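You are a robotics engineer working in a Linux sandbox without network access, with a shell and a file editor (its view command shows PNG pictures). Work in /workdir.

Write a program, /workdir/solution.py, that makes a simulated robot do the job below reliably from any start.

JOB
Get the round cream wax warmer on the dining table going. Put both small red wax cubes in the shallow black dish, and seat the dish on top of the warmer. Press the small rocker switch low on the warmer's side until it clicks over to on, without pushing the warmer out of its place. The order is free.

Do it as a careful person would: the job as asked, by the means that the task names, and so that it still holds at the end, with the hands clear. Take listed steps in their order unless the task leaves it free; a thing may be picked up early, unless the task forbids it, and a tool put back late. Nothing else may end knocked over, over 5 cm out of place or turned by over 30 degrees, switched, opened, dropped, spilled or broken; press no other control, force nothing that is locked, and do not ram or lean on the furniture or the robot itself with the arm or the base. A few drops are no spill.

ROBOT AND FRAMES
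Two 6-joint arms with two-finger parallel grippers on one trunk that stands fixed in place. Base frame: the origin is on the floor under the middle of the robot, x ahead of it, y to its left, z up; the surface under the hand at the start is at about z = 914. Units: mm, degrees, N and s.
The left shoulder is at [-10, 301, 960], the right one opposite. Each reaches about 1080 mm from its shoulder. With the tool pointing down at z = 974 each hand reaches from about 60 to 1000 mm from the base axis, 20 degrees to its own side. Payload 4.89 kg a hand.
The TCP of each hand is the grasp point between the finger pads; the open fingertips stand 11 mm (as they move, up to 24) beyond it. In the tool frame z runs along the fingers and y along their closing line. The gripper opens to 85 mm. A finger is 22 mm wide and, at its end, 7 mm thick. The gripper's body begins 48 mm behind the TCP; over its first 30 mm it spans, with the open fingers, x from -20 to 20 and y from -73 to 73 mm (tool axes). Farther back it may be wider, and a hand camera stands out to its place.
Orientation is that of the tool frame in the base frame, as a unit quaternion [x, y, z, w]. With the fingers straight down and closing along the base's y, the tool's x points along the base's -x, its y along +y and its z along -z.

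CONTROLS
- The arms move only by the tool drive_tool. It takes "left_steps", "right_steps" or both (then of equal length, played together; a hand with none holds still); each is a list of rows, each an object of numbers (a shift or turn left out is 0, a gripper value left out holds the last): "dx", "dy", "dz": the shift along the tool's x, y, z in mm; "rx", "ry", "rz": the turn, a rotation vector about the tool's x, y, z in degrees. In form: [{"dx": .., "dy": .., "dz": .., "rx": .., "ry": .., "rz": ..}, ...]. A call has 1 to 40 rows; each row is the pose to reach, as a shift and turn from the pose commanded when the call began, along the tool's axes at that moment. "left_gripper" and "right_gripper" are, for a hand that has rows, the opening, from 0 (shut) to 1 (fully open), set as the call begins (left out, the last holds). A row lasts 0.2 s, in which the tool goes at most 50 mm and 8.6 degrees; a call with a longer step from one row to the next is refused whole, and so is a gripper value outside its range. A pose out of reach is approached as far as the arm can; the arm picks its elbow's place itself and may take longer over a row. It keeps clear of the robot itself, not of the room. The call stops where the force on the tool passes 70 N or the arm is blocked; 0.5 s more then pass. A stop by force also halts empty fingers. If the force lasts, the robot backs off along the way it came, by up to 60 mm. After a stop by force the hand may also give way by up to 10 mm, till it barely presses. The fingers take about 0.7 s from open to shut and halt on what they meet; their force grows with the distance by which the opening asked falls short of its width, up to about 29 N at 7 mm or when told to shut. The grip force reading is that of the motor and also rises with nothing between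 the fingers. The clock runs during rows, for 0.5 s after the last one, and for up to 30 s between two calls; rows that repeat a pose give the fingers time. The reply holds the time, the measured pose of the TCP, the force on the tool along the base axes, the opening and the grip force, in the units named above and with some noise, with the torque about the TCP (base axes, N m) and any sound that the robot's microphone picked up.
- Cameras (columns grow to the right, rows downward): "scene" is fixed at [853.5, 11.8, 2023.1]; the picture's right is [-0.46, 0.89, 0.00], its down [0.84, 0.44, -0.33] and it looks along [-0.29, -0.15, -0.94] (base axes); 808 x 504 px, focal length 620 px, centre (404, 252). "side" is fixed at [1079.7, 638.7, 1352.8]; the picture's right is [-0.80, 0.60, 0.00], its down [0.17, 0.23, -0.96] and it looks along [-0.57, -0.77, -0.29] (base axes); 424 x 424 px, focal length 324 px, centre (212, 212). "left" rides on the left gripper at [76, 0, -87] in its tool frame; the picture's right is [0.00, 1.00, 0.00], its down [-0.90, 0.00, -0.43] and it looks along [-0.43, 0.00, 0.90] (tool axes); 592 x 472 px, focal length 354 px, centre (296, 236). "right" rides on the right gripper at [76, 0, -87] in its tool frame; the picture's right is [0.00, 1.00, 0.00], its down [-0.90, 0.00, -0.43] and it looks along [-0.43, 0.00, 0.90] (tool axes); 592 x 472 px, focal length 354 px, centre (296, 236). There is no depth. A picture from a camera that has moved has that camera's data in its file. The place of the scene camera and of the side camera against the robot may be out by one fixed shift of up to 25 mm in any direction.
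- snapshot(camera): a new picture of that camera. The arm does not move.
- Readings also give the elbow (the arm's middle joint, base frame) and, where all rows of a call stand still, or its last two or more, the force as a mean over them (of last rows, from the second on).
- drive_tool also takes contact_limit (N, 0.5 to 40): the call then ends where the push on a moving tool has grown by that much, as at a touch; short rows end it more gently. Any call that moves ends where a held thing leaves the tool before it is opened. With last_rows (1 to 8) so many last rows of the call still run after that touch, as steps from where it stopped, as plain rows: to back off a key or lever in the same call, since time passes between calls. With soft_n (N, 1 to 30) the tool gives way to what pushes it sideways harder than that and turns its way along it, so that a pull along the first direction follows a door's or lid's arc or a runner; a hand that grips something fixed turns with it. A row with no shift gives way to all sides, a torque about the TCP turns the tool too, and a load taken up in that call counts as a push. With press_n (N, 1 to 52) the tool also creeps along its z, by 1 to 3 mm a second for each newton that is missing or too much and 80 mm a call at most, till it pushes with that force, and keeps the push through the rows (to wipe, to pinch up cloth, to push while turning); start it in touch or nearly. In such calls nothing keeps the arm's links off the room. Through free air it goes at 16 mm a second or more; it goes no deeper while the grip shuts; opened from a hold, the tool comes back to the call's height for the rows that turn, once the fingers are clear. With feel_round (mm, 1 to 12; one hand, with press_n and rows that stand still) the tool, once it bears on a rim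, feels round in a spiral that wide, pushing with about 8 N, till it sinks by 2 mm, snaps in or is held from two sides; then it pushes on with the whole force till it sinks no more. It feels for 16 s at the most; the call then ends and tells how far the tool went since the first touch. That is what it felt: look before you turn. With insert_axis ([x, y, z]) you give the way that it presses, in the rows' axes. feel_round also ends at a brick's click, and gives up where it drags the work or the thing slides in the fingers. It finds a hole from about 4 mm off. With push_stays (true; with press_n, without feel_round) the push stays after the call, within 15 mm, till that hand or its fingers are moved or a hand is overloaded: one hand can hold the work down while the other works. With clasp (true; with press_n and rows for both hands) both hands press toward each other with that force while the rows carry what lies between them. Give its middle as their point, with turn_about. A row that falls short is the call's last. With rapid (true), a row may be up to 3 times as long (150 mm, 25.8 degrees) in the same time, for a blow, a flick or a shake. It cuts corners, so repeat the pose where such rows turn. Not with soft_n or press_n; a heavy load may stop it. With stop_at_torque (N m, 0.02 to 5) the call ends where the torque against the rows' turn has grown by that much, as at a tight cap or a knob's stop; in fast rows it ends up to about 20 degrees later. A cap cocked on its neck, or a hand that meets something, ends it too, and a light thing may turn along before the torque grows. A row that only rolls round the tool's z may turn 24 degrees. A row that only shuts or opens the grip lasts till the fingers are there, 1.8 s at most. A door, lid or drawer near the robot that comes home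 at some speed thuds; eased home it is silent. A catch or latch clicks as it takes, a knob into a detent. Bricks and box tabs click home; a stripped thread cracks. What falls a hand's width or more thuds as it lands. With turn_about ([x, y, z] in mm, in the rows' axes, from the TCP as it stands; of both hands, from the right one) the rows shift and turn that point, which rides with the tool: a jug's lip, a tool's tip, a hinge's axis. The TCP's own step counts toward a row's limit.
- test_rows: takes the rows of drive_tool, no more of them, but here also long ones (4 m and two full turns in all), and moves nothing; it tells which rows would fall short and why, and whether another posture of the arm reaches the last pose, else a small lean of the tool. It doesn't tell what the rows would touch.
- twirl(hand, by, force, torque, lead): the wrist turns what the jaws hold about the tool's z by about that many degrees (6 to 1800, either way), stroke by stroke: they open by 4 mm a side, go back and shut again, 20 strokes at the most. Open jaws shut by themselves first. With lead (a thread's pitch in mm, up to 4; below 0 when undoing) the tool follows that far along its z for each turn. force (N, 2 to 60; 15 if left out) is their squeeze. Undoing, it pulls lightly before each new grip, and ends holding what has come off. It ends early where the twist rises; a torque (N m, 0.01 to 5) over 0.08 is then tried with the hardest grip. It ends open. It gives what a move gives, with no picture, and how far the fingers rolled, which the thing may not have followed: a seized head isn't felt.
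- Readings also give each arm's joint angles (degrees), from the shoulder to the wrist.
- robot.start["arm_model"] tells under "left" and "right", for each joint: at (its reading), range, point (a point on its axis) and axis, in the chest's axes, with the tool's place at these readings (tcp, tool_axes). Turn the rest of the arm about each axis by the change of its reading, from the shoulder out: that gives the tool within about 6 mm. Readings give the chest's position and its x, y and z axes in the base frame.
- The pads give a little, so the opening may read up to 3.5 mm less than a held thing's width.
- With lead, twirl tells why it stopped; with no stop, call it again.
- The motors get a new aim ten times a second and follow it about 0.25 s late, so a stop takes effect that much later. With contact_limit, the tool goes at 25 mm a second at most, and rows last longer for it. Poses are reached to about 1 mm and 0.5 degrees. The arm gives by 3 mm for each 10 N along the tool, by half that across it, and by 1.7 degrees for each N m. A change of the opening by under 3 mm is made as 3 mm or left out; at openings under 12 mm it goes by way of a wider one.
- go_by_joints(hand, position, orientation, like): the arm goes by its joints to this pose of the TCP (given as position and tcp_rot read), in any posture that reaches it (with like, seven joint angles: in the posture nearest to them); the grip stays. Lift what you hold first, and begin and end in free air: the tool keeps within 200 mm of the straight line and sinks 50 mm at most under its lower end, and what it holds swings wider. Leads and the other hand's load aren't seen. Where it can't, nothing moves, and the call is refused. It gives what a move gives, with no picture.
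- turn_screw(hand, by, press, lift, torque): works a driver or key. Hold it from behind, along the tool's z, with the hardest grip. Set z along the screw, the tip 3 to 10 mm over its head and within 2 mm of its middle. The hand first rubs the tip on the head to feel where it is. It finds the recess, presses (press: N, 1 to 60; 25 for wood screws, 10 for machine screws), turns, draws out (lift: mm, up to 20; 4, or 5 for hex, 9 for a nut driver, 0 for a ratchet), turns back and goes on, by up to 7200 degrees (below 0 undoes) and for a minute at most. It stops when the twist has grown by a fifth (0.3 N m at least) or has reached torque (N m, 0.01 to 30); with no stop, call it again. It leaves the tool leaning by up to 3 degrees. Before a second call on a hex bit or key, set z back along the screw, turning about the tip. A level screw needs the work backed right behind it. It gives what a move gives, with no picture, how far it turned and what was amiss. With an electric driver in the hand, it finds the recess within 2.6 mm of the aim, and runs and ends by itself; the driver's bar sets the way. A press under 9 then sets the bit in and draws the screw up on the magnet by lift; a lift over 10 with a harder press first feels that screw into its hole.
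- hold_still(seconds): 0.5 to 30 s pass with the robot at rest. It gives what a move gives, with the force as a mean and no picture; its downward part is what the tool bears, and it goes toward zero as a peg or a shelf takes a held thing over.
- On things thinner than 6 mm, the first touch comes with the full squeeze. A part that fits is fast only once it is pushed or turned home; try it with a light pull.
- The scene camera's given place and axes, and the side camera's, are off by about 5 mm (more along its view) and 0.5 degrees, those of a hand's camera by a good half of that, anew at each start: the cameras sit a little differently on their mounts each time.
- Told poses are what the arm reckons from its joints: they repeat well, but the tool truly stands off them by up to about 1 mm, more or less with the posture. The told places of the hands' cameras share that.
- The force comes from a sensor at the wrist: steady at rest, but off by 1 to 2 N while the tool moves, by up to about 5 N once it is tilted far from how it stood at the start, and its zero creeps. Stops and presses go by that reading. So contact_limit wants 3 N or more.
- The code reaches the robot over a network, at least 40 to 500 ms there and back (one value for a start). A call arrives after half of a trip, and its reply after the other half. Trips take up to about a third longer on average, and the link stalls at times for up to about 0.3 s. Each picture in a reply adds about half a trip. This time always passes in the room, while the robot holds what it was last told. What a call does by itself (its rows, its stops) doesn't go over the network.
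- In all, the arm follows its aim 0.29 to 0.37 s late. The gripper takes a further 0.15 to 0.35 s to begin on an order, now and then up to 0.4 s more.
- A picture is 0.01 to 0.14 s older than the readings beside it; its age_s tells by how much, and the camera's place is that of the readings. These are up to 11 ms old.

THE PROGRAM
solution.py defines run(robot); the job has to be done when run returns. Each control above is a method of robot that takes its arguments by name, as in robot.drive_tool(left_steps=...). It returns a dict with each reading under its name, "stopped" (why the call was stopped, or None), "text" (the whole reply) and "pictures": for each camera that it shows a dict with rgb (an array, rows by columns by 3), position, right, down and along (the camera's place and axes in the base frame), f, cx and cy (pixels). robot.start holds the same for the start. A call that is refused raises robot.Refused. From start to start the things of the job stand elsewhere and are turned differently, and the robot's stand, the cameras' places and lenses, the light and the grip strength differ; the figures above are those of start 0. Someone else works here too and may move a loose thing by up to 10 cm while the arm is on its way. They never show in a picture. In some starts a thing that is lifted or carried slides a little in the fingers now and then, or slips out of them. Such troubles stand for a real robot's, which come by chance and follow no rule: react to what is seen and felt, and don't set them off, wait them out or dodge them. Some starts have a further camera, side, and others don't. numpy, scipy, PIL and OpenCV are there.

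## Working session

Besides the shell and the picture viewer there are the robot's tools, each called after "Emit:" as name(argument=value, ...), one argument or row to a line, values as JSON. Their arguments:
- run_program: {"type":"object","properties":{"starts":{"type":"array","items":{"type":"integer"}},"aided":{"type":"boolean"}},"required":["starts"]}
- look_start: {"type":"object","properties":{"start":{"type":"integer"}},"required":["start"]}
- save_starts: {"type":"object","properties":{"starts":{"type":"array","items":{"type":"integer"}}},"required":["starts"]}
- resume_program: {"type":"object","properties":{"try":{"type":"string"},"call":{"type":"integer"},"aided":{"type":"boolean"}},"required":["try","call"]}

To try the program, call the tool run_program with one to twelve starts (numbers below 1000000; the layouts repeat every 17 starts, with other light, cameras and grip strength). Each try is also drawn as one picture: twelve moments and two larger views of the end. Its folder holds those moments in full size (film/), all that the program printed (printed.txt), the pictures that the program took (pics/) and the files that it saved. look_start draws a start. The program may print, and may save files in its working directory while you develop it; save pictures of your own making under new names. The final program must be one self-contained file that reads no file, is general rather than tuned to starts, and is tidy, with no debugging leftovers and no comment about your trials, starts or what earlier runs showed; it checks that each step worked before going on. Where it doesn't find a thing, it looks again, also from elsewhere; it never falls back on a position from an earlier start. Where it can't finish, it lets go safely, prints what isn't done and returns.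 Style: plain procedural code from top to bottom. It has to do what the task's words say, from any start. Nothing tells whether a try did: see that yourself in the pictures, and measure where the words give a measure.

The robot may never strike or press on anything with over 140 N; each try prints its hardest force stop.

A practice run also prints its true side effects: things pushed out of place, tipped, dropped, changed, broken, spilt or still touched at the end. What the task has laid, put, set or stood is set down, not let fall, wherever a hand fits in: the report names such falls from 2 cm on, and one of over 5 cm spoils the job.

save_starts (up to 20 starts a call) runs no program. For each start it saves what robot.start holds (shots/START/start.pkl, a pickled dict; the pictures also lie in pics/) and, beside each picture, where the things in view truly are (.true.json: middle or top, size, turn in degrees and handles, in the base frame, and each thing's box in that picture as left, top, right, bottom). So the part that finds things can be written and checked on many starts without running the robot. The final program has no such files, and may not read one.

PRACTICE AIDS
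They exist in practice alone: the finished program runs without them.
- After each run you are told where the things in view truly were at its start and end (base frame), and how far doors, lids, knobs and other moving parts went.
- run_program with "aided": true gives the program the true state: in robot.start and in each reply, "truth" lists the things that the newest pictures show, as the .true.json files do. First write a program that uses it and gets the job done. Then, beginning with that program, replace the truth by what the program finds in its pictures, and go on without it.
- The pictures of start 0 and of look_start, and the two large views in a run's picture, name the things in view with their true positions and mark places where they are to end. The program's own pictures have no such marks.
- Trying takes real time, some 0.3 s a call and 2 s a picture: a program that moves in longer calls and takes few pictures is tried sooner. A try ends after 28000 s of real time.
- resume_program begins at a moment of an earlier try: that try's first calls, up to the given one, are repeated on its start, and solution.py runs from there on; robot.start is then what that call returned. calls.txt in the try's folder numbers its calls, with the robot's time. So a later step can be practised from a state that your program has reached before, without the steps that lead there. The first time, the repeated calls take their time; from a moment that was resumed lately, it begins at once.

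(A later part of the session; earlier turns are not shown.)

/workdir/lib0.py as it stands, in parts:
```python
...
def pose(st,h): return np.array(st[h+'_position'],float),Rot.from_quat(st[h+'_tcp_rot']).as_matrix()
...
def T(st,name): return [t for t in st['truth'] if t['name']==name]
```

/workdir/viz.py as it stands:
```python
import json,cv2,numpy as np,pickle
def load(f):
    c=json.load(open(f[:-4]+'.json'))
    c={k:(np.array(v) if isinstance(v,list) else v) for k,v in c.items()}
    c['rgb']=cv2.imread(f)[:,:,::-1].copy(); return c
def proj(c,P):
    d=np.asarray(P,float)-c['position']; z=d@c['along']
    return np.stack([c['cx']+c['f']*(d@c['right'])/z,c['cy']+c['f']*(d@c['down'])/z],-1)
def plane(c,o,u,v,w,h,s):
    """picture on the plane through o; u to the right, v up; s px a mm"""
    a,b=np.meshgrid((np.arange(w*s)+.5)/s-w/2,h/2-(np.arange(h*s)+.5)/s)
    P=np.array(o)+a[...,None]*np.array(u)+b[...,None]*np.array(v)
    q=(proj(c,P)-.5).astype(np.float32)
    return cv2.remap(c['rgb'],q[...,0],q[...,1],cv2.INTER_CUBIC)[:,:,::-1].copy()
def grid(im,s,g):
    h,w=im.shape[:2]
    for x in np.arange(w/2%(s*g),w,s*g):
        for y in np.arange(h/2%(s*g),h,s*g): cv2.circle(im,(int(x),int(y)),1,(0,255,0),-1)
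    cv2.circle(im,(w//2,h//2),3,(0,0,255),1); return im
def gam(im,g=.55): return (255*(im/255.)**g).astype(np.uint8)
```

```bash
cd /workdir; python3 - <<'E'
from viz import *
from scipy.spatial.transform import Rotation as Rot
cal={(d[4],d[5]):d[2] for d in pickle.load(open('cal.pkl','rb'))}
def fix(c,i,h):
    s=pickle.load(open(f'shots/{i}/start.pkl','rb')); c0=s['pictures'][h]; R0=Rot.from_quat(s[h+'_tcp_rot']).as_matrix()
    A0=np.c_[c0['right'],c0['down'],c0['along']]; x=cal[i,h]; A=np.c_[c['right'],c['down'],c['along']]
    t=A0.T@R0@x[:3]; r=A0.T@R0@x[3:]
    c['position']=c['position']+A@t; A=A@Rot.from_rotvec(r,degrees=True).as_matrix(); c['right'],c['down'],c['along']=A.T; return c
def polar(c,o):
    a,r=np.meshgrid(np.radians(np.arange(0,360,.5)),np.arange(30,55,.2))
    P=np.array(o)+np.stack([r*np.cos(a),r*np.sin(a),0*r],-1); q=(proj(c,P)-.5).astype(np.float32)
    im=gam(cv2.remap(c['rgb'],q[...,0],q[...,1],cv2.INTER_CUBIC)[:,:,::-1],.55).copy(); im[75,::8]=(0,255,0); im[0]=255; return im
ims=[polar(fix(load('runs/002_start0/pics/018_left.png'),0,'left'),[431,189,934]),polar(fix(load('runs/002_start0/pics/020_left.png'),0,'left'),[493,148,934])]
for n in('016','019','023','025'): ims.append(polar(fix(load(f'runs/004_start2/pics/{n}_right.png'),2,'right'),[677,-116,934]))
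for n in('047','050'): ims.append(polar(fix(load(f'runs/004_start2/pics/{n}_right.png'),2,'right'),[949,-479,1087]))
for i,h in((3,'left'),(8,'left'),(7,'right'),(11,'right')):
    s=pickle.load(open(f'shots/{i}/start.pkl','rb')); t=[o for o in json.load(open(f'shots/{i}/pics/000_scene.true.json'))['things'] if o['name']=='wax dish'][0]
    ims.append(polar(fix(s['pictures'][h],i,h),t['centre'][:2]+[934]))
cv2.imwrite('pics/a.jpg',np.hstack([np.vstack(ims[:6]),np.vstack(ims[6:])]))
E
```

```text
(no output)
```

View /workdir/pics/a.jpg

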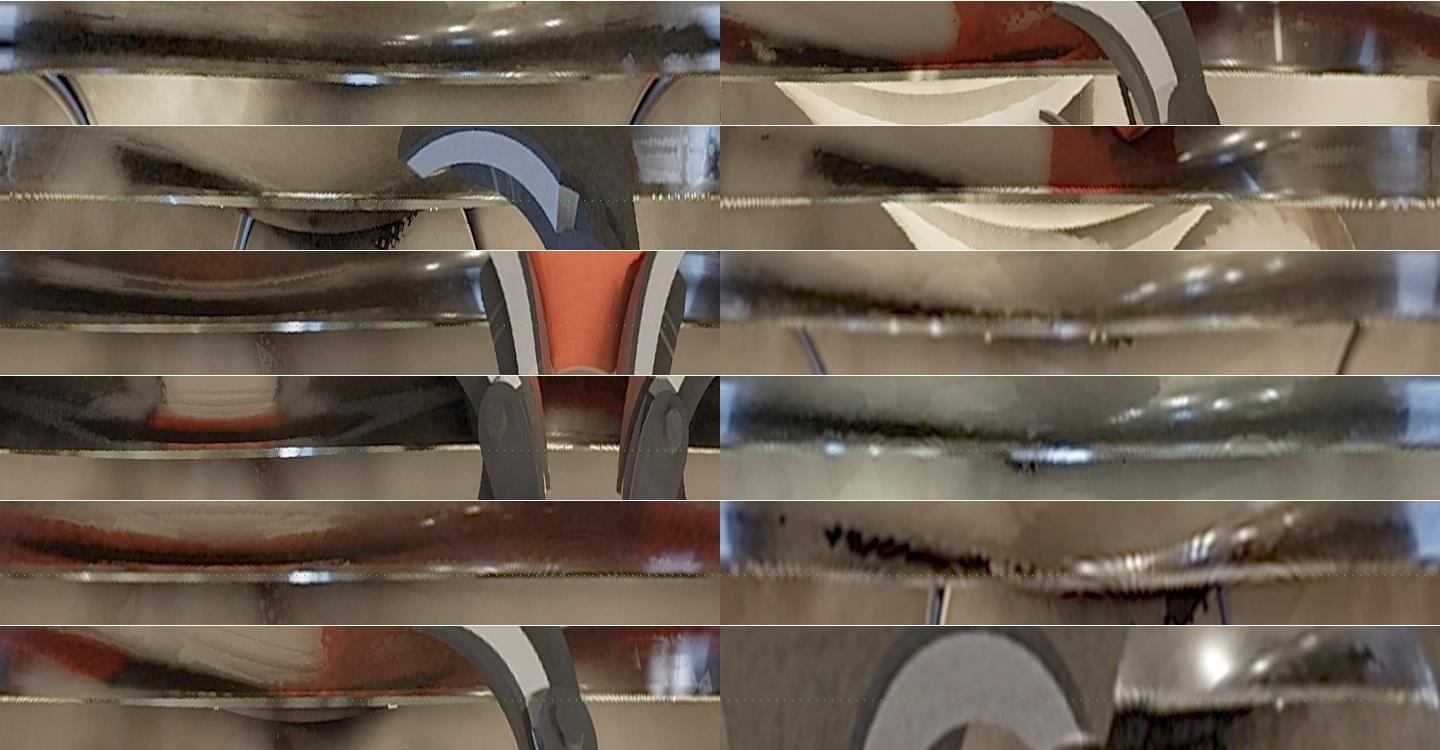

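```bash
mkdir -p /workdir/src; cd /workdir; cat > src/a_head.py <<'E'
"""Put both wax cubes in the dish, seat the dish on the warmer and switch the warmer on.

Lengths are in mm, angles in degrees, places in the base frame. The place of a cube, of the dish
or of the warmer is the middle of its underside. A pose is a pair: TCP position, rotation matrix.
"""
import itertools
from types import SimpleNamespace

import cv2
import numpy as np
from scipy.ndimage import map_coordinates
from scipy.optimize import least_squares
from scipy.spatial.transform import Rotation

HANDS = ("left", "right")
UP = np.array([0.0, 0.0, 1.0])
TABLE = 914.0
FULLY_OPEN = 85.2

CUBE_SIZES = ((24.0, 24.0, 18.0), (24.0, 18.0, 24.0))  # lying flat, standing on a side
DISH_RADIUS = 45.0
DISH_HEIGHT = 20.0
DISH_FLOOR = 4.0
WARMER_HEIGHT = 90.0
WARMER_PROFILE = ((44, 0), (53, 10), (58, 20), (61, 30), (65.5, 48), (62, 65), (57, 78), (50, 90))  # radius, height
PIVOT_RADIUS = 59.5  # the switch is a short lever that turns about a level axis in the warmer's wall
PIVOT_HEIGHT = 30.0
LEVER_SIZE = (13.5, 4.6, 3.6)
LEVER_OFF, LEVER_ON = -20.0, 20.0


class Setback(Exception):
    """A step did not work; it can be tried again after a fresh look."""


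# ---------------------------------------------------------------- geometry

def unit(angle):
    """Level unit vector(s) at a compass angle."""
    angle = np.radians(angle)
    return np.stack([np.cos(angle), np.sin(angle), np.zeros_like(angle)], -1)


def bearing(vector):
    return np.degrees(np.arctan2(vector[1], vector[0]))


def wrap(angle, period=360.0):
    return (angle + period / 2) % period - period / 2


def apart(a, b):
    """Level distance between places."""
    return np.linalg.norm((np.asarray(a) - b)[..., :2], axis=-1)


def turned(rotation_vector):
    return Rotation.from_rotvec(rotation_vector, degrees=True).as_matrix()


def corners(xs, ys, zs):
    return np.array(list(itertools.product(xs, ys, zs)), float)


def fingertip(opening):
    """How far the fingertips stand beyond the TCP; they swing forward as they shut."""
    return np.sqrt(57.5 ** 2 - (37 - (FULLY_OPEN - opening) / 2) ** 2) - 33

E
cat > src/b_vision.py <<'E'

# ---------------------------------------------------------------- pictures

def make_view(picture, mount=np.zeros(6)):
    """A picture with its camera; mount is the camera's shift and turn along its own axes."""
    axes = np.column_stack([picture["right"], picture["down"], picture["along"]])
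    rgb = np.asarray(picture["rgb"], np.float32)
    return SimpleNamespace(rgb=rgb, grey=rgb.mean(2), free=np.ones(rgb.shape[:2], np.float32),
                           position=np.asarray(picture["position"], float) + axes @ mount[:3],
                           axes=axes @ turned(mount[3:]), f=picture["f"],
                           centre=np.array([picture["cx"], picture["cy"]]) - 0.5)


def project(view, points):
    local = (points - view.position) @ view.axes
    return view.centre + view.f * local[..., :2] / np.maximum(local[..., 2:], 1.0)


def sight_line(view, pixel):
    """Direction through a pixel, scaled to unit depth."""
    return view.axes @ np.append((np.asarray(pixel) - view.centre) / view.f, 1.0)


def sample(image, pixels):
    return map_coordinates(image, [pixels[..., 1], pixels[..., 0]], order=1, mode="constant")


def blur(image, sigma):
    return cv2.GaussianBlur(image, (0, 0), sigma)


def top_view(view, image, middle, half, cell):
    """The image as it falls on the level plane through middle: columns along x, rows along y."""
    steps = np.arange(-half, half + cell / 2, cell)
    x, y = np.meshgrid(steps, steps)
    places = middle + np.stack([x, y, np.zeros_like(x)], -1)
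    pixels = project(view, places).astype(np.float32)
    return cv2.remap(image, pixels[..., 0], pixels[..., 1], cv2.INTER_LINEAR), places


def find_edges(image, pixels, normals, reach, signed=True):
    """Along each normal, the offset and strength of the steepest rise in brightness."""
    offsets = np.arange(-reach, reach + 0.01, 0.2)
    line = pixels[:, None] + offsets[:, None] * normals[:, None]
    rise = sample(image, line + 0.7 * normals[:, None]) - sample(image, line - 0.7 * normals[:, None])
    rise = np.where(np.reshape(signed, (-1, 1)), rise, np.abs(rise))
    best = rise.argmax(1)
    return offsets[best], rise.max(1) * (best > 0) * (best < len(offsets) - 1)


def hide_gripper(view, pose, opening):
    """Mark the pixels that the gripper covers in its own camera."""
    gap, tip = opening / 2, fingertip(opening)
    parts = [corners((-20, 20), (-40, 40), (-58, -47))]
    for side in (1, -1):
        parts += [corners((-12, 12), (side * (gap - 0.5), side * (gap + 8)), (tip - 38, tip + 0.5)),
                  corners((-8, 8), (side * gap, side * (gap + 14)), (tip - 45, tip - 6)),
                  np.vstack([corners((-19, 19), (side * (gap + 2), side * (gap + 24)), (tip - 36,)),
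                             corners((-19, 19), (side * 4, side * 74), (-58,))])]
    for part in parts:
        outline = cv2.convexHull(np.round(project(view, pose[0] + part @ pose[1].T)).astype(np.int32))
        cv2.fillConvexPoly(view.free, outline, 0.0)
    view.free = cv2.erode(view.free, np.ones((5, 5)))


def pad_edges():
    """Points on the open finger pads' edges (tool frame), the edges' directions, the directions
    across them, and whether the picture is known to get brighter that way."""
    gap, rows = FULLY_OPEN / 2, []
    for s in (1, -1):
        inner, outer = s * (gap + 1.57), s * (gap + 6.72)
        for start, end, across, signed, count in (
                ((11, outer, -22.5), (11, outer, 1), (0, -s, 0), True, 10),
                ((11, inner, -22.5), (11, inner, 6), (0, s, 0), True, 12),
                ((11, inner + s, -25.5), (11, outer - s, -25.5), (0, 0, 1), True, 6),
                ((11, inner + s, 8.85), (11, outer - s, 8.85), (0, 0, -1), False, 5),
                ((-10.85, s * gap, -22.5), (-10.85, s * gap, 6), (1, 0, 0), False, 10)):
            along = np.subtract(end, start) / np.linalg.norm(np.subtract(end, start))
            rows += [(point, along, across, signed) for point in np.linspace(start, end, count)]
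    return [np.array(column) for column in zip(*rows)]


def fit_mount(picture, pose):
    """How a hand camera really sits, from where it sees its open fingers; None if they don't fit."""
    points, along, across, signed = pad_edges()
    points, along, across = pose[0] + points @ pose[1].T, along @ pose[1].T, across @ pose[1].T
    view = make_view(picture)
    local = (points - view.position) @ view.axes

    def seen(mount):
        moved = (local - mount[..., None, :3]) @ (turned(mount[3:]) if mount.ndim == 1 else np.eye(3))
        return view.centre + view.f * moved[..., :2] / moved[..., 2:]

    pixels = project(view, points)
    normals = (project(view, points + along) - pixels)[:, ::-1] * [-1, 1]
    normals /= np.linalg.norm(normals, axis=1, keepdims=True)
    normals *= np.sign(((project(view, points + across) - pixels) * normals).sum(1, keepdims=True))

    slope_y, slope_x = np.gradient(np.log(blur(view.grey, 1.5) + 15))
    shifts = corners(np.arange(-9, 9.1, 0.6), np.arange(-9, 9.1, 0.6), np.arange(-18, 18.1, 1.0))
    u, v = np.moveaxis(np.clip(np.round(seen(shifts)), 0, np.array(view.grey.shape[::-1]) - 1).astype(int), -1, 0)
    rise = slope_x[v, u] * normals[:, 0] + slope_y[v, u] * normals[:, 1]
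    mount = np.append(shifts[np.where(signed, rise, np.abs(rise)).clip(-0.06, 0.06).mean(1).argmax()], [0, 0, 0])

    for reach in (3.4, 2.4):
        offsets, strength = find_edges(blur(view.grey, 1.0), seen(mount), normals, reach, signed)
        edges, found = seen(mount) + offsets[:, None] * normals, strength > 2

        def misfit(m):
            return np.concatenate([((seen(m) - edges) * normals).sum(1)[found] / 0.4, m[:3] / 4, m[3:] / 0.3])

        mount = least_squares(misfit, mount, loss="soft_l1", f_scale=2).x
    return mount if (np.abs(misfit(mount)[:-6]) < 2.5).sum() > 0.6 * len(points) else None


# ---------------------------------------------------------------- finding the cubes

def redness(view):
    red, green, blue = np.moveaxis(blur(view.rgb, 0.7), -1, 0)
    excess = red - np.maximum(green, blue)
    return excess * np.clip((excess / (red + 10) - 0.27) / 0.08, 0, 1) * view.free


def red_blobs(view):
    """Red things on the table, each as its rough place and its width."""
    count, _, stats, middles = cv2.connectedComponentsWithStats((redness(view) > 50).astype(np.uint8))
    blobs = []
    for area, middle in zip(stats[1:count, cv2.CC_STAT_AREA], middles[1:count]):
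        line = sight_line(view, middle)
        if line[2] < -0.2 and area > 12:
            depth = (TABLE + 12 - view.position[2]) / line[2]
            place = view.position + depth * line - 12 * UP
            if 300 < place[0] < 1400 and abs(place[1]) < 750:
                blobs.append((place, np.sqrt(area / np.linalg.norm(line)) * depth / view.f))
    return blobs


def cube_corners(cube):
    length, width, height = cube.size
    box = corners((-length / 2, length / 2), (-width / 2, width / 2), (0, height))
    return cube.place + box @ turned(cube.yaw * UP).T


def outline_contrast(view, image, points, margin):
    """How much higher the image is just inside the outline of a convex body than just outside,
    for points spread evenly round that outline; also which of these can be seen."""
    hull = cv2.convexHull(project(view, points).astype(np.float32))[:, 0].astype(float)
    sides = np.roll(hull, -1, 0) - hull
    lengths = np.linalg.norm(sides, axis=1) + 1e-9
    walk = (np.arange(48) + 0.5) / 48 * lengths.sum()
    k = np.searchsorted(np.cumsum(lengths), walk)
    pixels = hull[k] + sides[k] * (1 - (np.cumsum(lengths)[k] - walk) / lengths[k])[:, None]
    inward = sides[k, ::-1] * [-1, 1] / lengths[k, None]
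    inward *= np.sign(((hull.mean(0) - pixels) * inward).sum(1, keepdims=True))
    visible = sample(view.free, pixels - margin * inward) * sample(view.free, pixels + margin * inward) > 0.99
    return sample(image, pixels + margin * inward) - sample(image, pixels - margin * inward), visible


def climb(score, start, steps, rounds):
    """Pattern search for the highest score; the steps halve in each round."""
    best, top = np.array(start, float), score(np.array(start, float))
    for level in range(rounds):
        for _ in range(12):
            trials = [best + sign * step / 2 ** level for step in np.diag(steps) if step.any() for sign in (1, -1)]
            scores = [score(trial) for trial in trials]
            if max(scores) <= top:
                break
            best, top = trials[int(np.argmax(scores))], max(scores)
    return best, top


def fit_cube(view, red, guess, size):
    """Fit a cube's outline to the red picture, starting from a guess at its place."""
    pixels_a_mm = view.f / np.linalg.norm(guess - view.position)

    def cube_at(x):
        return SimpleNamespace(place=np.array([x[0], x[1], guess[2]]), yaw=x[2], size=size)

    def score(x, margin):
        contrast, visible = outline_contrast(view, red, cube_corners(cube_at(x)), margin * pixels_a_mm)
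        return contrast[visible].sum() / max(visible.sum(), 36)

    yaws = np.arange(0, 90 if size[0] == size[1] else 180, 15)
    x = max(([guess[0], guess[1], yaw] for yaw in yaws), key=lambda x: score(x, 3))
    x, _ = climb(lambda x: score(x, 3), x, (2, 2, 8), 2)
    x, top = climb(lambda x: score(x, 1.3), x, (1, 1, 4), 3)
    cube = cube_at(x)
    cube.score = top
    return cube


def find_cubes(view, near, radius):
    """The cubes in a close picture that lie within radius of near and at its height, nearest first."""
    red = redness(view)
    flat, places = top_view(view, red, near + 12 * UP, radius + 20, 1.0)
    filled = blur(flat, 5.0) * (apart(places, near) < radius)
    if filled.max() < 40:
        return []
    red = red / np.percentile(flat[filled > 0.7 * filled.max()], 60)
    cubes, floor = [], 0.5 * filled.max()
    for _ in range(7):
        if filled.max() < floor:
            break
        guess = places.reshape(-1, 3)[filled.argmax()] - 12 * UP
        flat_lying, on_side = (fit_cube(view, red, guess, size) for size in CUBE_SIZES)
        cubes.append(on_side if on_side.score > 1.12 * flat_lying.score else flat_lying)
        filled[(apart(places, guess) < 12) | (apart(places, cubes[-1].place) < 18)] = 0
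    kept = []
    for cube in sorted(cubes, key=lambda cube: -cube.score):
        if cube.score > 0.4 and all(apart(cube.place, other.place) > 17 for other in kept):
            kept.append(cube)
    return sorted(kept, key=lambda cube: apart(cube.place, near))


# ---------------------------------------------------------------- finding the dish

def rim_scores(view, near, half, cell, band):
    """For places round near: how well edges and thin bright lines follow a dish's rim there."""
    middle, pad = near + DISH_HEIGHT * UP, int((DISH_RADIUS + 3 * band) / cell)
    flat, places = top_view(view, np.log(view.grey + 12), middle, half + pad * cell, cell)
    usable = view.free * (blur(redness(view), 2.0) < 60)
    visible = cv2.erode(top_view(view, usable.astype(np.float32), middle, half + pad * cell, cell)[0], np.ones((5, 5)))
    dy, dx = np.gradient(blur(flat, 0.9))
    (dyy, dxy), dxx = np.gradient(dy), np.gradient(dx, axis=1)
    edge = (dx + 1j * dy) ** 2 / (dx ** 2 + dy ** 2 + 0.03 ** 2)
    bend = -(dxx - dyy + 2j * dxy) * (dxx + dyy < 0)
    field = (0.5 * edge + bend / (np.abs(bend) + 0.015)) * visible

    x, y = np.meshgrid(*2 * [np.arange(-pad, pad + 1) * cell])
    ring = np.exp(-0.5 * ((np.hypot(x, y) - DISH_RADIUS) / band) ** 2)
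    ring, twice = ring / ring.sum(), 2 * np.arctan2(y, x)

    def around(image, kernel):
        return cv2.matchTemplate(image.astype(np.float32), kernel.astype(np.float32), cv2.TM_CCORR)

    total = around(field.real, ring * np.cos(twice)) + around(field.imag, ring * np.sin(twice))
    return total / np.maximum(around(visible, ring), 0.55), places[pad:-pad, pad:-pad] - DISH_HEIGHT * UP


def spot_dishes(view):
    """Rough places on the table, seen from afar, that look like the dish; the likeliest first."""
    scores, places = rim_scores(view, np.array([720.0, 0.0, TABLE]), 640, 2.0, 2.5)
    scores[(places[..., 0] < 330) | (places[..., 0] > 1150)] = 0
    spots = []
    while scores.max() > 0.25 and len(spots) < 4:
        spots.append((places.reshape(-1, 3)[scores.argmax()], scores.max()))
        scores[apart(places, spots[-1][0]) < 60] = 0
    return [place for place, score in spots
            if brightness(view, place + DISH_HEIGHT * UP, 38) < 0.45 * np.percentile(view.grey, 98)]


def brightness(view, middle, radius):
    return np.median(sample(view.grey, project(view, middle + radius * unit(np.arange(0, 360, 10.0)))))


def find_dish(view, near, radius, heights=(0,)):
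    """The dish's place in a close picture, within radius of near and at one of the heights above it."""
    best, top = None, 0.0
    for height in heights:
        scores, places = rim_scores(view, near + height * UP, radius, 0.7, 1.0)
        if scores.max() > top:
            best, top = places.reshape(-1, 3)[scores.argmax()], scores.max()
    return best if top > 0.4 else None


# ---------------------------------------------------------------- finding the warmer and its switch

def warmer_outline(view, place):
    """Points of the warmer on its outline in a picture, and the outline's inward normals there."""
    around = unit(np.arange(0, 360, 3.0))
    body = np.vstack([radius * around + height * UP for radius, height in WARMER_PROFILE])
    hull = cv2.convexHull(project(view, place + body).astype(np.float32), returnPoints=False)[:, 0]
    points, pixels = body[hull], project(view, place + body[hull])
    walk = np.append(0, np.cumsum(np.linalg.norm(np.roll(pixels, -1, 0) - pixels, axis=1)))
    stops = np.linspace(0, walk[-1], 90, endpoint=False)
    points = np.column_stack([np.interp(stops, walk, np.append(axis, axis[0])) for axis in points.T])
    pixels = project(view, place + points)
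    inward = (np.roll(pixels, -1, 0) - np.roll(pixels, 1, 0))[:, ::-1] * [-1, 1]
    inward *= np.sign(((pixels.mean(0) - pixels) * inward).sum(1, keepdims=True))
    return points, inward / (np.linalg.norm(inward, axis=1, keepdims=True) + 1e-9)


def fit_warmer(views, place, reaches=(8, 5, 3, 2), slack=(60, 60, 60)):
    """Fit the warmer's outline, bright on dark, to pictures. Gives its place and the share that fits."""
    guess, images = place, [blur(view.grey, 1.0) for view in views]
    for reach in reaches:
        edges = []
        for view, image in zip(views, images):
            points, inward = warmer_outline(view, place)
            pixels, pixels_a_mm = project(view, place + points), view.f / np.linalg.norm(place - view.position)
            span = max(2.0, reach * pixels_a_mm)
            offsets, strength = find_edges(image, pixels, inward, span)
            good = (strength > 12) & (sample(view.free, pixels - span * inward) * sample(view.free, pixels) > 0.99)
            edges.append((view, points[good], (pixels + offsets[:, None] * inward)[good], inward[good]))

        def misfit(x):
            return np.concatenate([((project(view, x + points) - found) * inward).sum(1)
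                                   for view, points, found, inward in edges] + [(x - guess) / slack])

        place = least_squares(misfit, place, loss="cauchy", f_scale=max(1.0, span / 3)).x
    return place, (np.abs(misfit(place)[:-3]) < 1.3).sum() / (90 * len(views))


def find_warmer(view):
    """The warmer's place in a picture from above, or None: the bright round blob that fits its outline."""
    pale = blur(np.minimum(view.rgb[..., 0], view.rgb[..., 1]), 1.5) * (view.rgb[..., 0] > 0.97 * view.rgb[..., 2])
    best, top = None, 0.4
    for level in (0.55, 0.7, 0.85):
        room = cv2.distanceTransform((pale > level * np.percentile(pale, 99)).astype(np.uint8), cv2.DIST_L2, 5)
        peaks = (room == cv2.dilate(room, np.ones((21, 21)))) & (room > 12)
        for middle in cv2.connectedComponentsWithStats(peaks.astype(np.uint8))[3][1:]:
            line = sight_line(view, middle)
            guess = view.position + line * 61 * view.f / sample(room, middle[None])[0] - 52 * UP
            if TABLE - 150 < guess[2] < TABLE + 200 and 350 < guess[0] < 1250 and abs(guess[1]) < 750:
                place, share = fit_warmer([view], guess)
                if share > top and TABLE - 60 < place[2] < TABLE + 180:
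                    best, top = place, share
    return best


def lever_corners(pivot, azimuth, angle):
    length, width, thickness = LEVER_SIZE
    box = corners((1, length), (-width / 2, width / 2), (-thickness / 2, thickness / 2))
    return pivot + box @ (turned(azimuth * UP) @ turned([0, -angle, 0])).T


def darkness(view):
    """1 on small black things against a pale ground, 0 on that ground."""
    grey = blur(view.grey, 0.7)
    ground = cv2.morphologyEx(grey, cv2.MORPH_CLOSE, np.ones((27, 27)))
    return np.clip((1 - (grey + 5) / (ground + 5)) / 0.6, 0, 1)


def lever_score(views, darks, pivot, azimuth, angle, margin):
    """How well a black lever with this pivot, compass angle and slope matches the pictures (0 to 1)."""
    total = 0.0
    for view, dark in zip(views, darks):
        pixels_a_mm = view.f / np.linalg.norm(pivot - view.position)
        contrast, visible = outline_contrast(view, dark, lever_corners(pivot, azimuth, angle), margin * pixels_a_mm)
        total += (contrast * visible).mean()
    return total / len(views)


def find_switch(views, warmer):
    """The switch's pivot, compass angle and slope in side views of the warmer, and how well they match."""
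    darks = [darkness(view) for view in views]

    def pivot_at(x):
        return warmer + (PIVOT_RADIUS + x[3]) * unit(x[0]) + (PIVOT_HEIGHT + x[1]) * UP

    def score(x, margin):
        return lever_score(views, darks, pivot_at(x), x[0], x[2], margin) - 0.004 * x[3] ** 2

    facing = bearing(views[-1].position - warmer)
    trials = corners(facing + np.arange(-64, 65, 2.0), (-2.5, 0, 2.5), (LEVER_OFF, LEVER_ON))
    trials = np.column_stack([trials, np.zeros(len(trials))])
    trials = trials[np.argsort([-score(x, 1.7) for x in trials])]
    fits = []
    while len(trials) and len(fits) < 3:
        fits.append(climb(lambda x: score(x, 1.0), trials[0], (1, 1, 0, 1), 3))
        trials = trials[(np.abs(trials[:, 0] - trials[0, 0]) > 10) | (trials[:, 2] != trials[0, 2])]
    x, _ = max(fits, key=lambda fit: fit[1])
    x, top = climb(lambda x: score(x, 1.0), x, (0.5, 0.5, 6, 0.5), 2)
    return SimpleNamespace(pivot=pivot_at(x), azimuth=x[0], angle=x[2], score=top)

E
cat > t1.py <<'E'
import pickle,json,time,sys
exec(open('src/a_head.py').read()+open('src/b_vision.py').read())
np.set_printoptions(precision=1,suppress=True,linewidth=200)
def truth(i,c,n): return [t for t in json.load(open(f'shots/{i}/pics/000_{c}.true.json'))['things'] if t['name']==n]
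def tp(s,h): return np.array(s[h+'_position']),Rotation.from_quat(s[h+'_tcp_rot']).as_matrix()
if __name__=='__main__':
  for i in map(int,sys.argv[1:]):
    s=pickle.load(open(f'shots/{i}/start.pkl','rb')); v=make_view(s['pictures']['scene'])
    t0=time.time(); W=find_warmer(v); t1=time.time(); D=spot_dishes(v); t2=time.time(); B=red_blobs(v)
    tw=np.array(truth(i,'scene','wax warmer')[0]['centre'])-45*UP; td=np.array(truth(i,'scene','wax dish')[0]['centre']); tc=np.array([t['centre'] for t in truth(i,'scene','wax cube')])
    sc,pl=rim_scores(v,np.array([720.0, 0.0, TABLE]), 640, 2.0, 2.5); near=apart(pl,td)<50; ok=(pl[...,0]>330)&(pl[...,0]<1150)
    print(i,'W',None if W is None else W-tw,'%.2f'%(0 if W is None else fit_warmer([v],W)[1]),'D',[int(apart(d,td)) for d in D],'%.2f/%.2f'%(sc[near].max(),sc[~near&ok].max()),'red',[(int(apart(tc,b).min()),int(w)) for b,w in B],'%.1f %.1f'%(t1-t0,t2-t1), [fit_mount(s['pictures'][h],tp(s,h)) is not None for h in HANDS])
E
python3 t1.py $(seq 0 39)
```

```text
0 W [ 11.5 -13.5  15.1] 1.00 D [20, 335, 76] 0.79/0.46 red [(21, 26), (21, 26)] 0.1 0.2 [True, True]
1 W [-8.7  4.2 10.4] 1.00 D [6, 395, 600, 330] 0.57/0.47 red [(2, 28), (4, 28), (438, 65)] 0.2 0.1 [True, True]
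2 W [-6.3  1.3 -3.7] 1.00 D [5, 341, 468] 0.59/0.43 red [(6, 25), (383, 63), (9, 22)] 0.1 0.1 [True, True]
3 W [-6.1 13.8 -0.9] 1.00 D [10] 0.79/0.38 red [(13, 26), (10, 26)] 0.0 0.1 [True, True]
4 W [-0.3 -7.1 -3.1] 1.00 D [13, 359] 0.88/0.45 red [(11, 28), (425, 66), (15, 24)] 0.0 0.1 [True, True]
5 W [-11.6   0.7  -7.6] 1.00 D [11] 0.78/0.35 red [(415, 73), (11, 26), (16, 26)] 0.1 0.1 [True, True]
6 W [ 5.2 -2.3 14.1] 1.00 D [12, 394, 505] 0.62/0.46 red [(11, 27), (475, 67), (12, 24)] 0.2 0.1 [True, True]
7 W [-3.  -0.2  7.7] 1.00 D [3, 620] 0.57/0.38 red [(365, 70), (4, 25), (4, 26)] 0.1 0.1 [True, True]
8 W [-12.7   0.1   7.7] 1.00 D [10, 202, 350] 0.77/0.41 red [(10, 25), (10, 23)] 0.0 0.1 [True, True]
9 W [17.4  7.7 -8.4] 1.00 D [19, 439] 0.68/0.41 red [(516, 16), (11, 27), (16, 26), (572, 71)] 0.2 0.1 [True, True]
10 W [-5.   4.9 15. ] 1.00 D [5, 523, 346] 0.71/0.37 red [(390, 70), (7, 26), (8, 25)] 0.0 0.1 [True, True]
11 W [-12.9   7.4 -11.4] 1.00 D [9, 522, 456] 0.73/0.44 red [(8, 25), (11, 25)] 0.1 0.1 [True, True]
12 W [-4.   8.7  5. ] 1.00 D [9, 559, 593] 0.75/0.46 red [(13, 25), (10, 25)] 0.1 0.1 [True, True]
13 W [-21.2  22.3  -7.2] 1.00 D [29, 596] 0.63/0.36 red [(462, 68), (30, 25), (29, 24)] 0.1 0.1 [True, True]
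14 W [10.8 13.5  8. ] 1.00 D [10, 531] 0.75/0.45 red [(12, 27), (9, 26), (432, 72)] 0.1 0.1 [True, True]
15 W [-3.5 -5.8 -8.3] 1.00 D [6, 499] 0.82/0.38 red [(10, 25), (401, 70), (11, 24)] 0.0 0.1 [True, True]
16 W [-15.3   4.5  -3.9] 1.00 D [14, 664] 0.71/0.39 red [(12, 26), (8, 26), (460, 69)] 0.1 0.1 [True, True]
17 W [-5.  12.8 -5.1] 1.00 D [9, 247] 0.78/0.40 red [(409, 68), (11, 24), (10, 24)] 0.0 0.1 [True, True]
18 W [-9.5 17.9  9.2] 1.00 D [19, 618] 0.74/0.40 red [(19, 27), (19, 27)] 0.1 0.1 [True, True]
19 W [-0.8  9.5 10.2] 1.00 D [3, 548, 328] 0.70/0.47 red [(5, 27), (6, 23), (379, 60)] 0.1 0.1 [True, True]
20 W [-5.9  2.3  2.4] 1.00 D [5, 636, 328] 0.81/0.43 red [(357, 73), (2, 25), (4, 26)] 0.0 0.1 [True, True]
21 W [ 4.5  9.4 -1.2] 1.00 D [11, 400, 459] 0.81/0.45 red [(13, 26), (10, 24), (421, 65)] 0.1 0.1 [True, True]
22 W [16.5 11.1 -7.2] 1.00 D [17, 415] 0.70/0.43 red [(18, 26), (13, 25)] 0.2 0.1 [True, True]
23 W [-6.4 20.   0.2] 1.00 D [23, 582, 867] 0.68/0.40 red [(21, 26), (20, 26), (435, 64)] 0.1 0.1 [True, True]
24 W [ 5.3 -2.3 -3.7] 0.98 D [9, 620] 0.73/0.32 red [(377, 73), (6, 26), (8, 25)] 0.1 0.1 [True, True]
25 W [4.5 5.  4.4] 1.00 D [8, 358] 0.79/0.41 red [(4, 25), (4, 25)] 0.1 0.1 [True, True]
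26 W [-13.   -8.4   2.2] 1.00 D [16, 442] 0.83/0.39 red [(24, 26), (18, 26)] 0.1 0.1 [True, True]
27 W [-12.1  -8.6   2. ] 1.00 D [14, 495] 0.74/0.50 red [(399, 70), (14, 26), (15, 26)] 0.1 0.1 [True, True]
28 W [14.8 -4.  -2.9] 1.00 D [17, 819, 582] 0.79/0.38 red [(18, 26), (17, 25)] 0.1 0.1 [True, True]
29 W [-17.6   8.3  -4.8] 1.00 D [16, 533] 0.81/0.50 red [(12, 26), (15, 26)] 0.1 0.1 [True, True]
30 W [ 4.   7.3 -7.5] 1.00 D [9, 911, 629] 0.75/0.44 red [(8, 25), (6, 26)] 0.1 0.1 [True, True]
31 W [11.4  2.2  5.8] 1.00 D [11, 527] 0.86/0.47 red [(12, 27), (12, 27)] 0.1 0.1 [True, True]
32 W [11.   5.3 -6.5] 0.77 D [22, 341, 393] 0.67/0.47 red [(21, 26), (411, 73), (22, 26)] 0.0 0.1 [True, True]
33 W [0.3 4.3 1.7] 1.00 D [2, 475, 709] 0.58/0.48 red [(485, 71), (2, 25), (3, 25)] 0.1 0.1 [True, True]
34 W [ 8.1 11.9 11. ] 1.00 D [13, 354, 102] 0.83/0.54 red [(12, 26), (13, 26)] 0.0 0.1 [True, True]
35 W [-6.8 14.6  8.4] 1.00 D [13, 522] 0.68/0.37 red [(11, 26), (12, 26)] 0.1 0.1 [True, True]
36 W None 0.00 D [7, 451, 469] 0.70/0.60 red [(9, 28), (384, 76), (11, 27)] 0.1 0.1 [True, True]
37 W [-0.3  5.2 -5.7] 1.00 D [9, 485, 309] 0.68/0.43 red [(7, 25), (7, 26), (328, 45)] 0.1 0.1 [True, True]
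38 W [18.7 -0.3 -5.4] 1.00 D [25, 317, 439] 0.99/0.41 red [(27, 25), (26, 24)] 0.4 0.1 [True, True]
39 W [ 0.2 -2.9 10.4] 1.00 D [10, 444] 0.71/0.41 red [(9, 28), (9, 27), (417, 36)] 0.2 0.1 [True, True]
```

```bash
cd /workdir; cat > t2.py <<'E'
from t1 import *
from viz import load
def hv(f,i,op):
    h=f.split('_')[-1][:-4]; s=pickle.load(open(f'shots/{i}/start.pkl','rb')); p0=tp(s,h); v0=make_view(s['pictures'][h])
    c=load(f); v=make_view(c,fit_mount(s['pictures'][h],p0)); n=make_view(c)
    R=n.axes@v0.axes.T@p0[1]; p=n.position-R@(p0[1].T@(v0.position-p0[0])); hide_gripper(v,(p,R),op); return v
a='runs/002_start0/pics/%s.png'; b='runs/004_start2/pics/%s_right.png'
ims=[]
def show(v,pts=[]):
    im=(255*(v.rgb[:,:,::-1]/255)**.6).astype(np.uint8).copy(); im[(cv2.dilate(v.free,np.ones((3,3)))-v.free)>0]=(255,255,0)
    for P in pts:
        for q in project(v,P): cv2.circle(im,tuple(np.round(q).astype(int)),1,(0,255,0),-1)
    ims.append(im)
for f,i,op,t in((a%'018_left',0,85,[431,189,914]),(a%'020_left',0,85,[493,148,914]),(b%'016',2,24,[677,-116,914]),(b%'019',2,24,[677,-116,914]),(b%'023',2,34,[677,-116,914]),(b%'025',2,20,[677,-116,914]),(b%'029',2,20,[677,-116,914]),(b%'040',2,8,[949,-479,1077]),(b%'047',2,16,[949,-479,1067]),(b%'050',2,85,[949,-479,1067])):
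    v=hv(f,i,op); t=np.array(t,float); t0=time.time(); d=find_dish(v,t+[20,20,0],120); sc,pl=rim_scores(v,t,120,.7,1.)
    print(f[-13:],None if d is None else d-t,'%.2f / %.2f'%(sc.max(),sc[apart(pl,t)>8].max()),'%.2f'%(time.time()-t0))
    if op in(8,20) : show(v,[t+20*UP+45*unit(np.arange(0,360,10.))])
for f,op,t in((b%'004',46,[762,-42,914]),(b%'006',46,[836,4,914]),(b%'010',46,[836,4,914]),(b%'023',34,[682,-130,918]),(b%'025',20,[682,-130,918]),(b%'047',16,[943,-493,1071]),(b%'050',85,[943,-493,1071])):
    v=hv(f,2,op); t=np.array(t,float); t0=time.time(); cs=find_cubes(v,t+[10,10,0],120)
    print(f[-13:],[(c.place-t,round(c.yaw,1),c.size[2],round(float(c.score),2)) for c in cs],'%.2f'%(time.time()-t0))
    if op in(46,85) and '004_r' not in f: show(v,[cube_corners(c) for c in cs])
W=np.array([850,-430,977.]); vs={n:hv(a%(n+'_right'),0,85) for n in('002','005','007','009','013','015')}
for n,v in vs.items():
    p,sh=fit_warmer([v],W+[3,3,3]); s=find_switch([v],W); print(n,p-W,round(sh,2),s.pivot,round(s.azimuth,1),s.angle,round(s.score,2))
    if n in('002','007','015'): show(v,[W+warmer_outline(v,W)[0],lever_corners(s.pivot,s.azimuth,s.angle)])
print(find_warmer(vs['002'])-W, fit_warmer(list(vs.values()),W)[0]-W)
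t0=time.time();s=find_switch([vs['015'],vs['005']],W);print(s,time.time()-t0)
v=hv('runs/008_start2/pics/090_right.png',2,85); print(find_switch([v],np.array([950,-480,977.])))
for n in('040','050'):
    v=hv(b%n,2,8 if n=='040' else 85); p,sh=fit_warmer([v],np.array([953,-477,977.]),slack=(60,60,.1)); print(p,sh)
s=pickle.load(open('shots/36/start.pkl','rb')); ims.append(cv2.resize(s['pictures']['scene']['rgb'][:,:,::-1],(592,472)))
ims=[cv2.resize(i,None,fx=.62,fy=.62,interpolation=cv2.INTER_AREA) for i in ims]
cv2.imwrite('pics/a.jpg',np.vstack([np.hstack(ims[:5]),np.hstack(ims[5:10])]))
E
python3 t2.py
```

```text
/018_left.png [-0.6  0.1  0. ] 0.82 / 0.51 0.08
/020_left.png [-0.6 -0.6  0. ] 0.81 / 0.40 0.08
016_right.png [0.8 0.1 0. ] 0.90 / 0.63 0.07
019_right.png [0.8 0.8 0. ] 0.95 / 0.55 0.06
023_right.png [ 0.8 -0.6  0. ] 0.86 / 0.56 0.07
025_right.png [0.1 0.1 0. ] 0.84 / 0.57 0.07
029_right.png [0.1 0.1 0. ] 0.83 / 0.56 0.07
040_right.png [-2.   3.6  0. ] 0.83 / 0.54 0.07
047_right.png [0.8 0.8 0. ] 0.88 / 0.74 0.08
050_right.png [0.8 0.1 0. ] 0.80 / 0.50 0.10
004_right.png [(array([-0.2,  0. ,  0. ]), np.float64(22.0), 18.0, 0.6)] 0.03
006_right.png [(array([-10.5,  -7. ,   0. ]), np.float64(37.0), 18.0, 0.53)] 0.07
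010_right.png [(array([-6.2, -4. ,  0. ]), np.float64(36.0), 24.0, 0.47)] 0.06
023_right.png [(array([-0.2,  1.5,  0. ]), np.float64(19.0), 24.0, 0.59)] 0.03
025_right.png [] 0.04
047_right.png [(array([-2.5,  5.5,  0. ]), np.float64(153.0), 24.0, 0.47)] 0.08
050_right.png [(array([-1. ,  0.8,  0. ]), np.float64(63.0), 18.0, 0.48)] 0.03
002 [-1.7  0.2  0.4] 0.96 [ 793.  -409.1  998.2] 159.9 38.0 0.57
005 [ 2.9 -0.8 -2.4] 0.5 [ 793.3 -409.7 1005.5] 160.3 -20.0 0.71
007 [26.1 -0.8 -1.1] 0.21 [ 793.8 -409.8 1005.5] 160.2 -20.0 0.7
009 [-14.7  -0.6  -2.7] 0.1 [ 794.1 -409.7 1005.5] 160.1 -20.0 0.79
013 [3.  2.7 4.1] 0.01 [ 820.9 -378.7 1002.8] 119.5 20.0 0.72
015 [-5.4  5.1  3.8] 0.4 [ 793.9 -408.7 1006. ] 159.2 -20.0 0.76
[-1.6  0.2  0.3] [-0.9 -0.1 -0.9]
namespace(pivot=array([ 794.8, -410. , 1005.2]), azimuth=np.float64(160.0714737874323), angle=np.float64(-20.0), score=np.float64(0.722168580532074)) 0.13326573371887207
namespace(pivot=array([ 893.1, -459.4, 1006. ]), azimuth=np.float64(160.0971406619252), angle=np.float64(20.0), score=np.float64(0.7716447196006775))
[ 950.3 -479.6  977. ] 0.4777777777777778
[ 949.4 -480.4  977. ] 0.6444444444444445
```

View /workdir/pics/a.jpg

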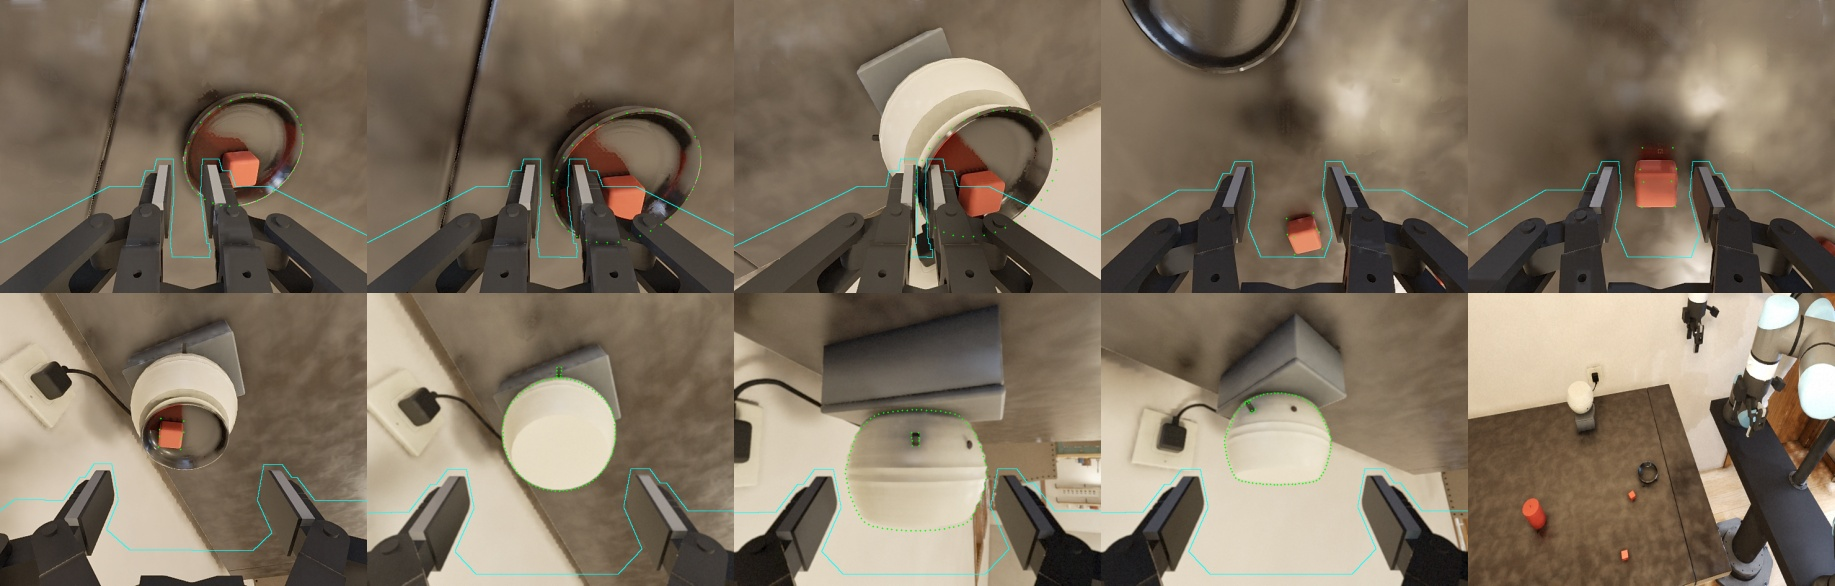

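```bash
cd /workdir; cat > t3.py <<'E'
exec(open('t2.py').read().split('ims=[]')[0])
top=[];bot=[];b3=[]
for f,op,t,yaw in((b%'004',46,[762,-42,914],21),(b%'006',46,[836,4,914],37),(b%'010',46,[836,4,914],37),(b%'023',34,[682,-130,918],20),(b%'025',20,[682,-130,918],20),(b%'047',16,[943,-493,1071],154),(b%'050',85,[943,-493,1071],154)):
    v=hv(f,2,op); t=np.array(t,float); c=project(v,t+9*UP); m=int(28*v.f/np.linalg.norm(t-v.position))
    def cut(im): return cv2.resize(cv2.getRectSubPix(np.ascontiguousarray(im).clip(0,255).astype(np.uint8),(2*m,2*m),tuple(c)),(230,230),interpolation=cv2.INTER_CUBIC)
    im=cut(v.rgb[:,:,::-1])
    for q in project(v,cube_corners(SimpleNamespace(place=t,yaw=yaw,size=(24,24,18)))): cv2.circle(im,tuple(((q-c)*115/m+115).astype(int)),2,(0,255,0),-1)
    top.append(im); bot.append(cv2.applyColorMap(cut(redness(v)*1.5),cv2.COLORMAP_TURBO)); b3.append(cv2.applyColorMap(cut(v.rgb[...,0]),cv2.COLORMAP_TURBO))
cv2.imwrite('pics/a.jpg',np.vstack([np.hstack(top),np.hstack(bot),np.hstack(b3)]))
E
python3 t3.py; grep -o "'wax cube'[^}]*" runs/004_start2/printed.txt | head -0
```

```text
(no output)
```

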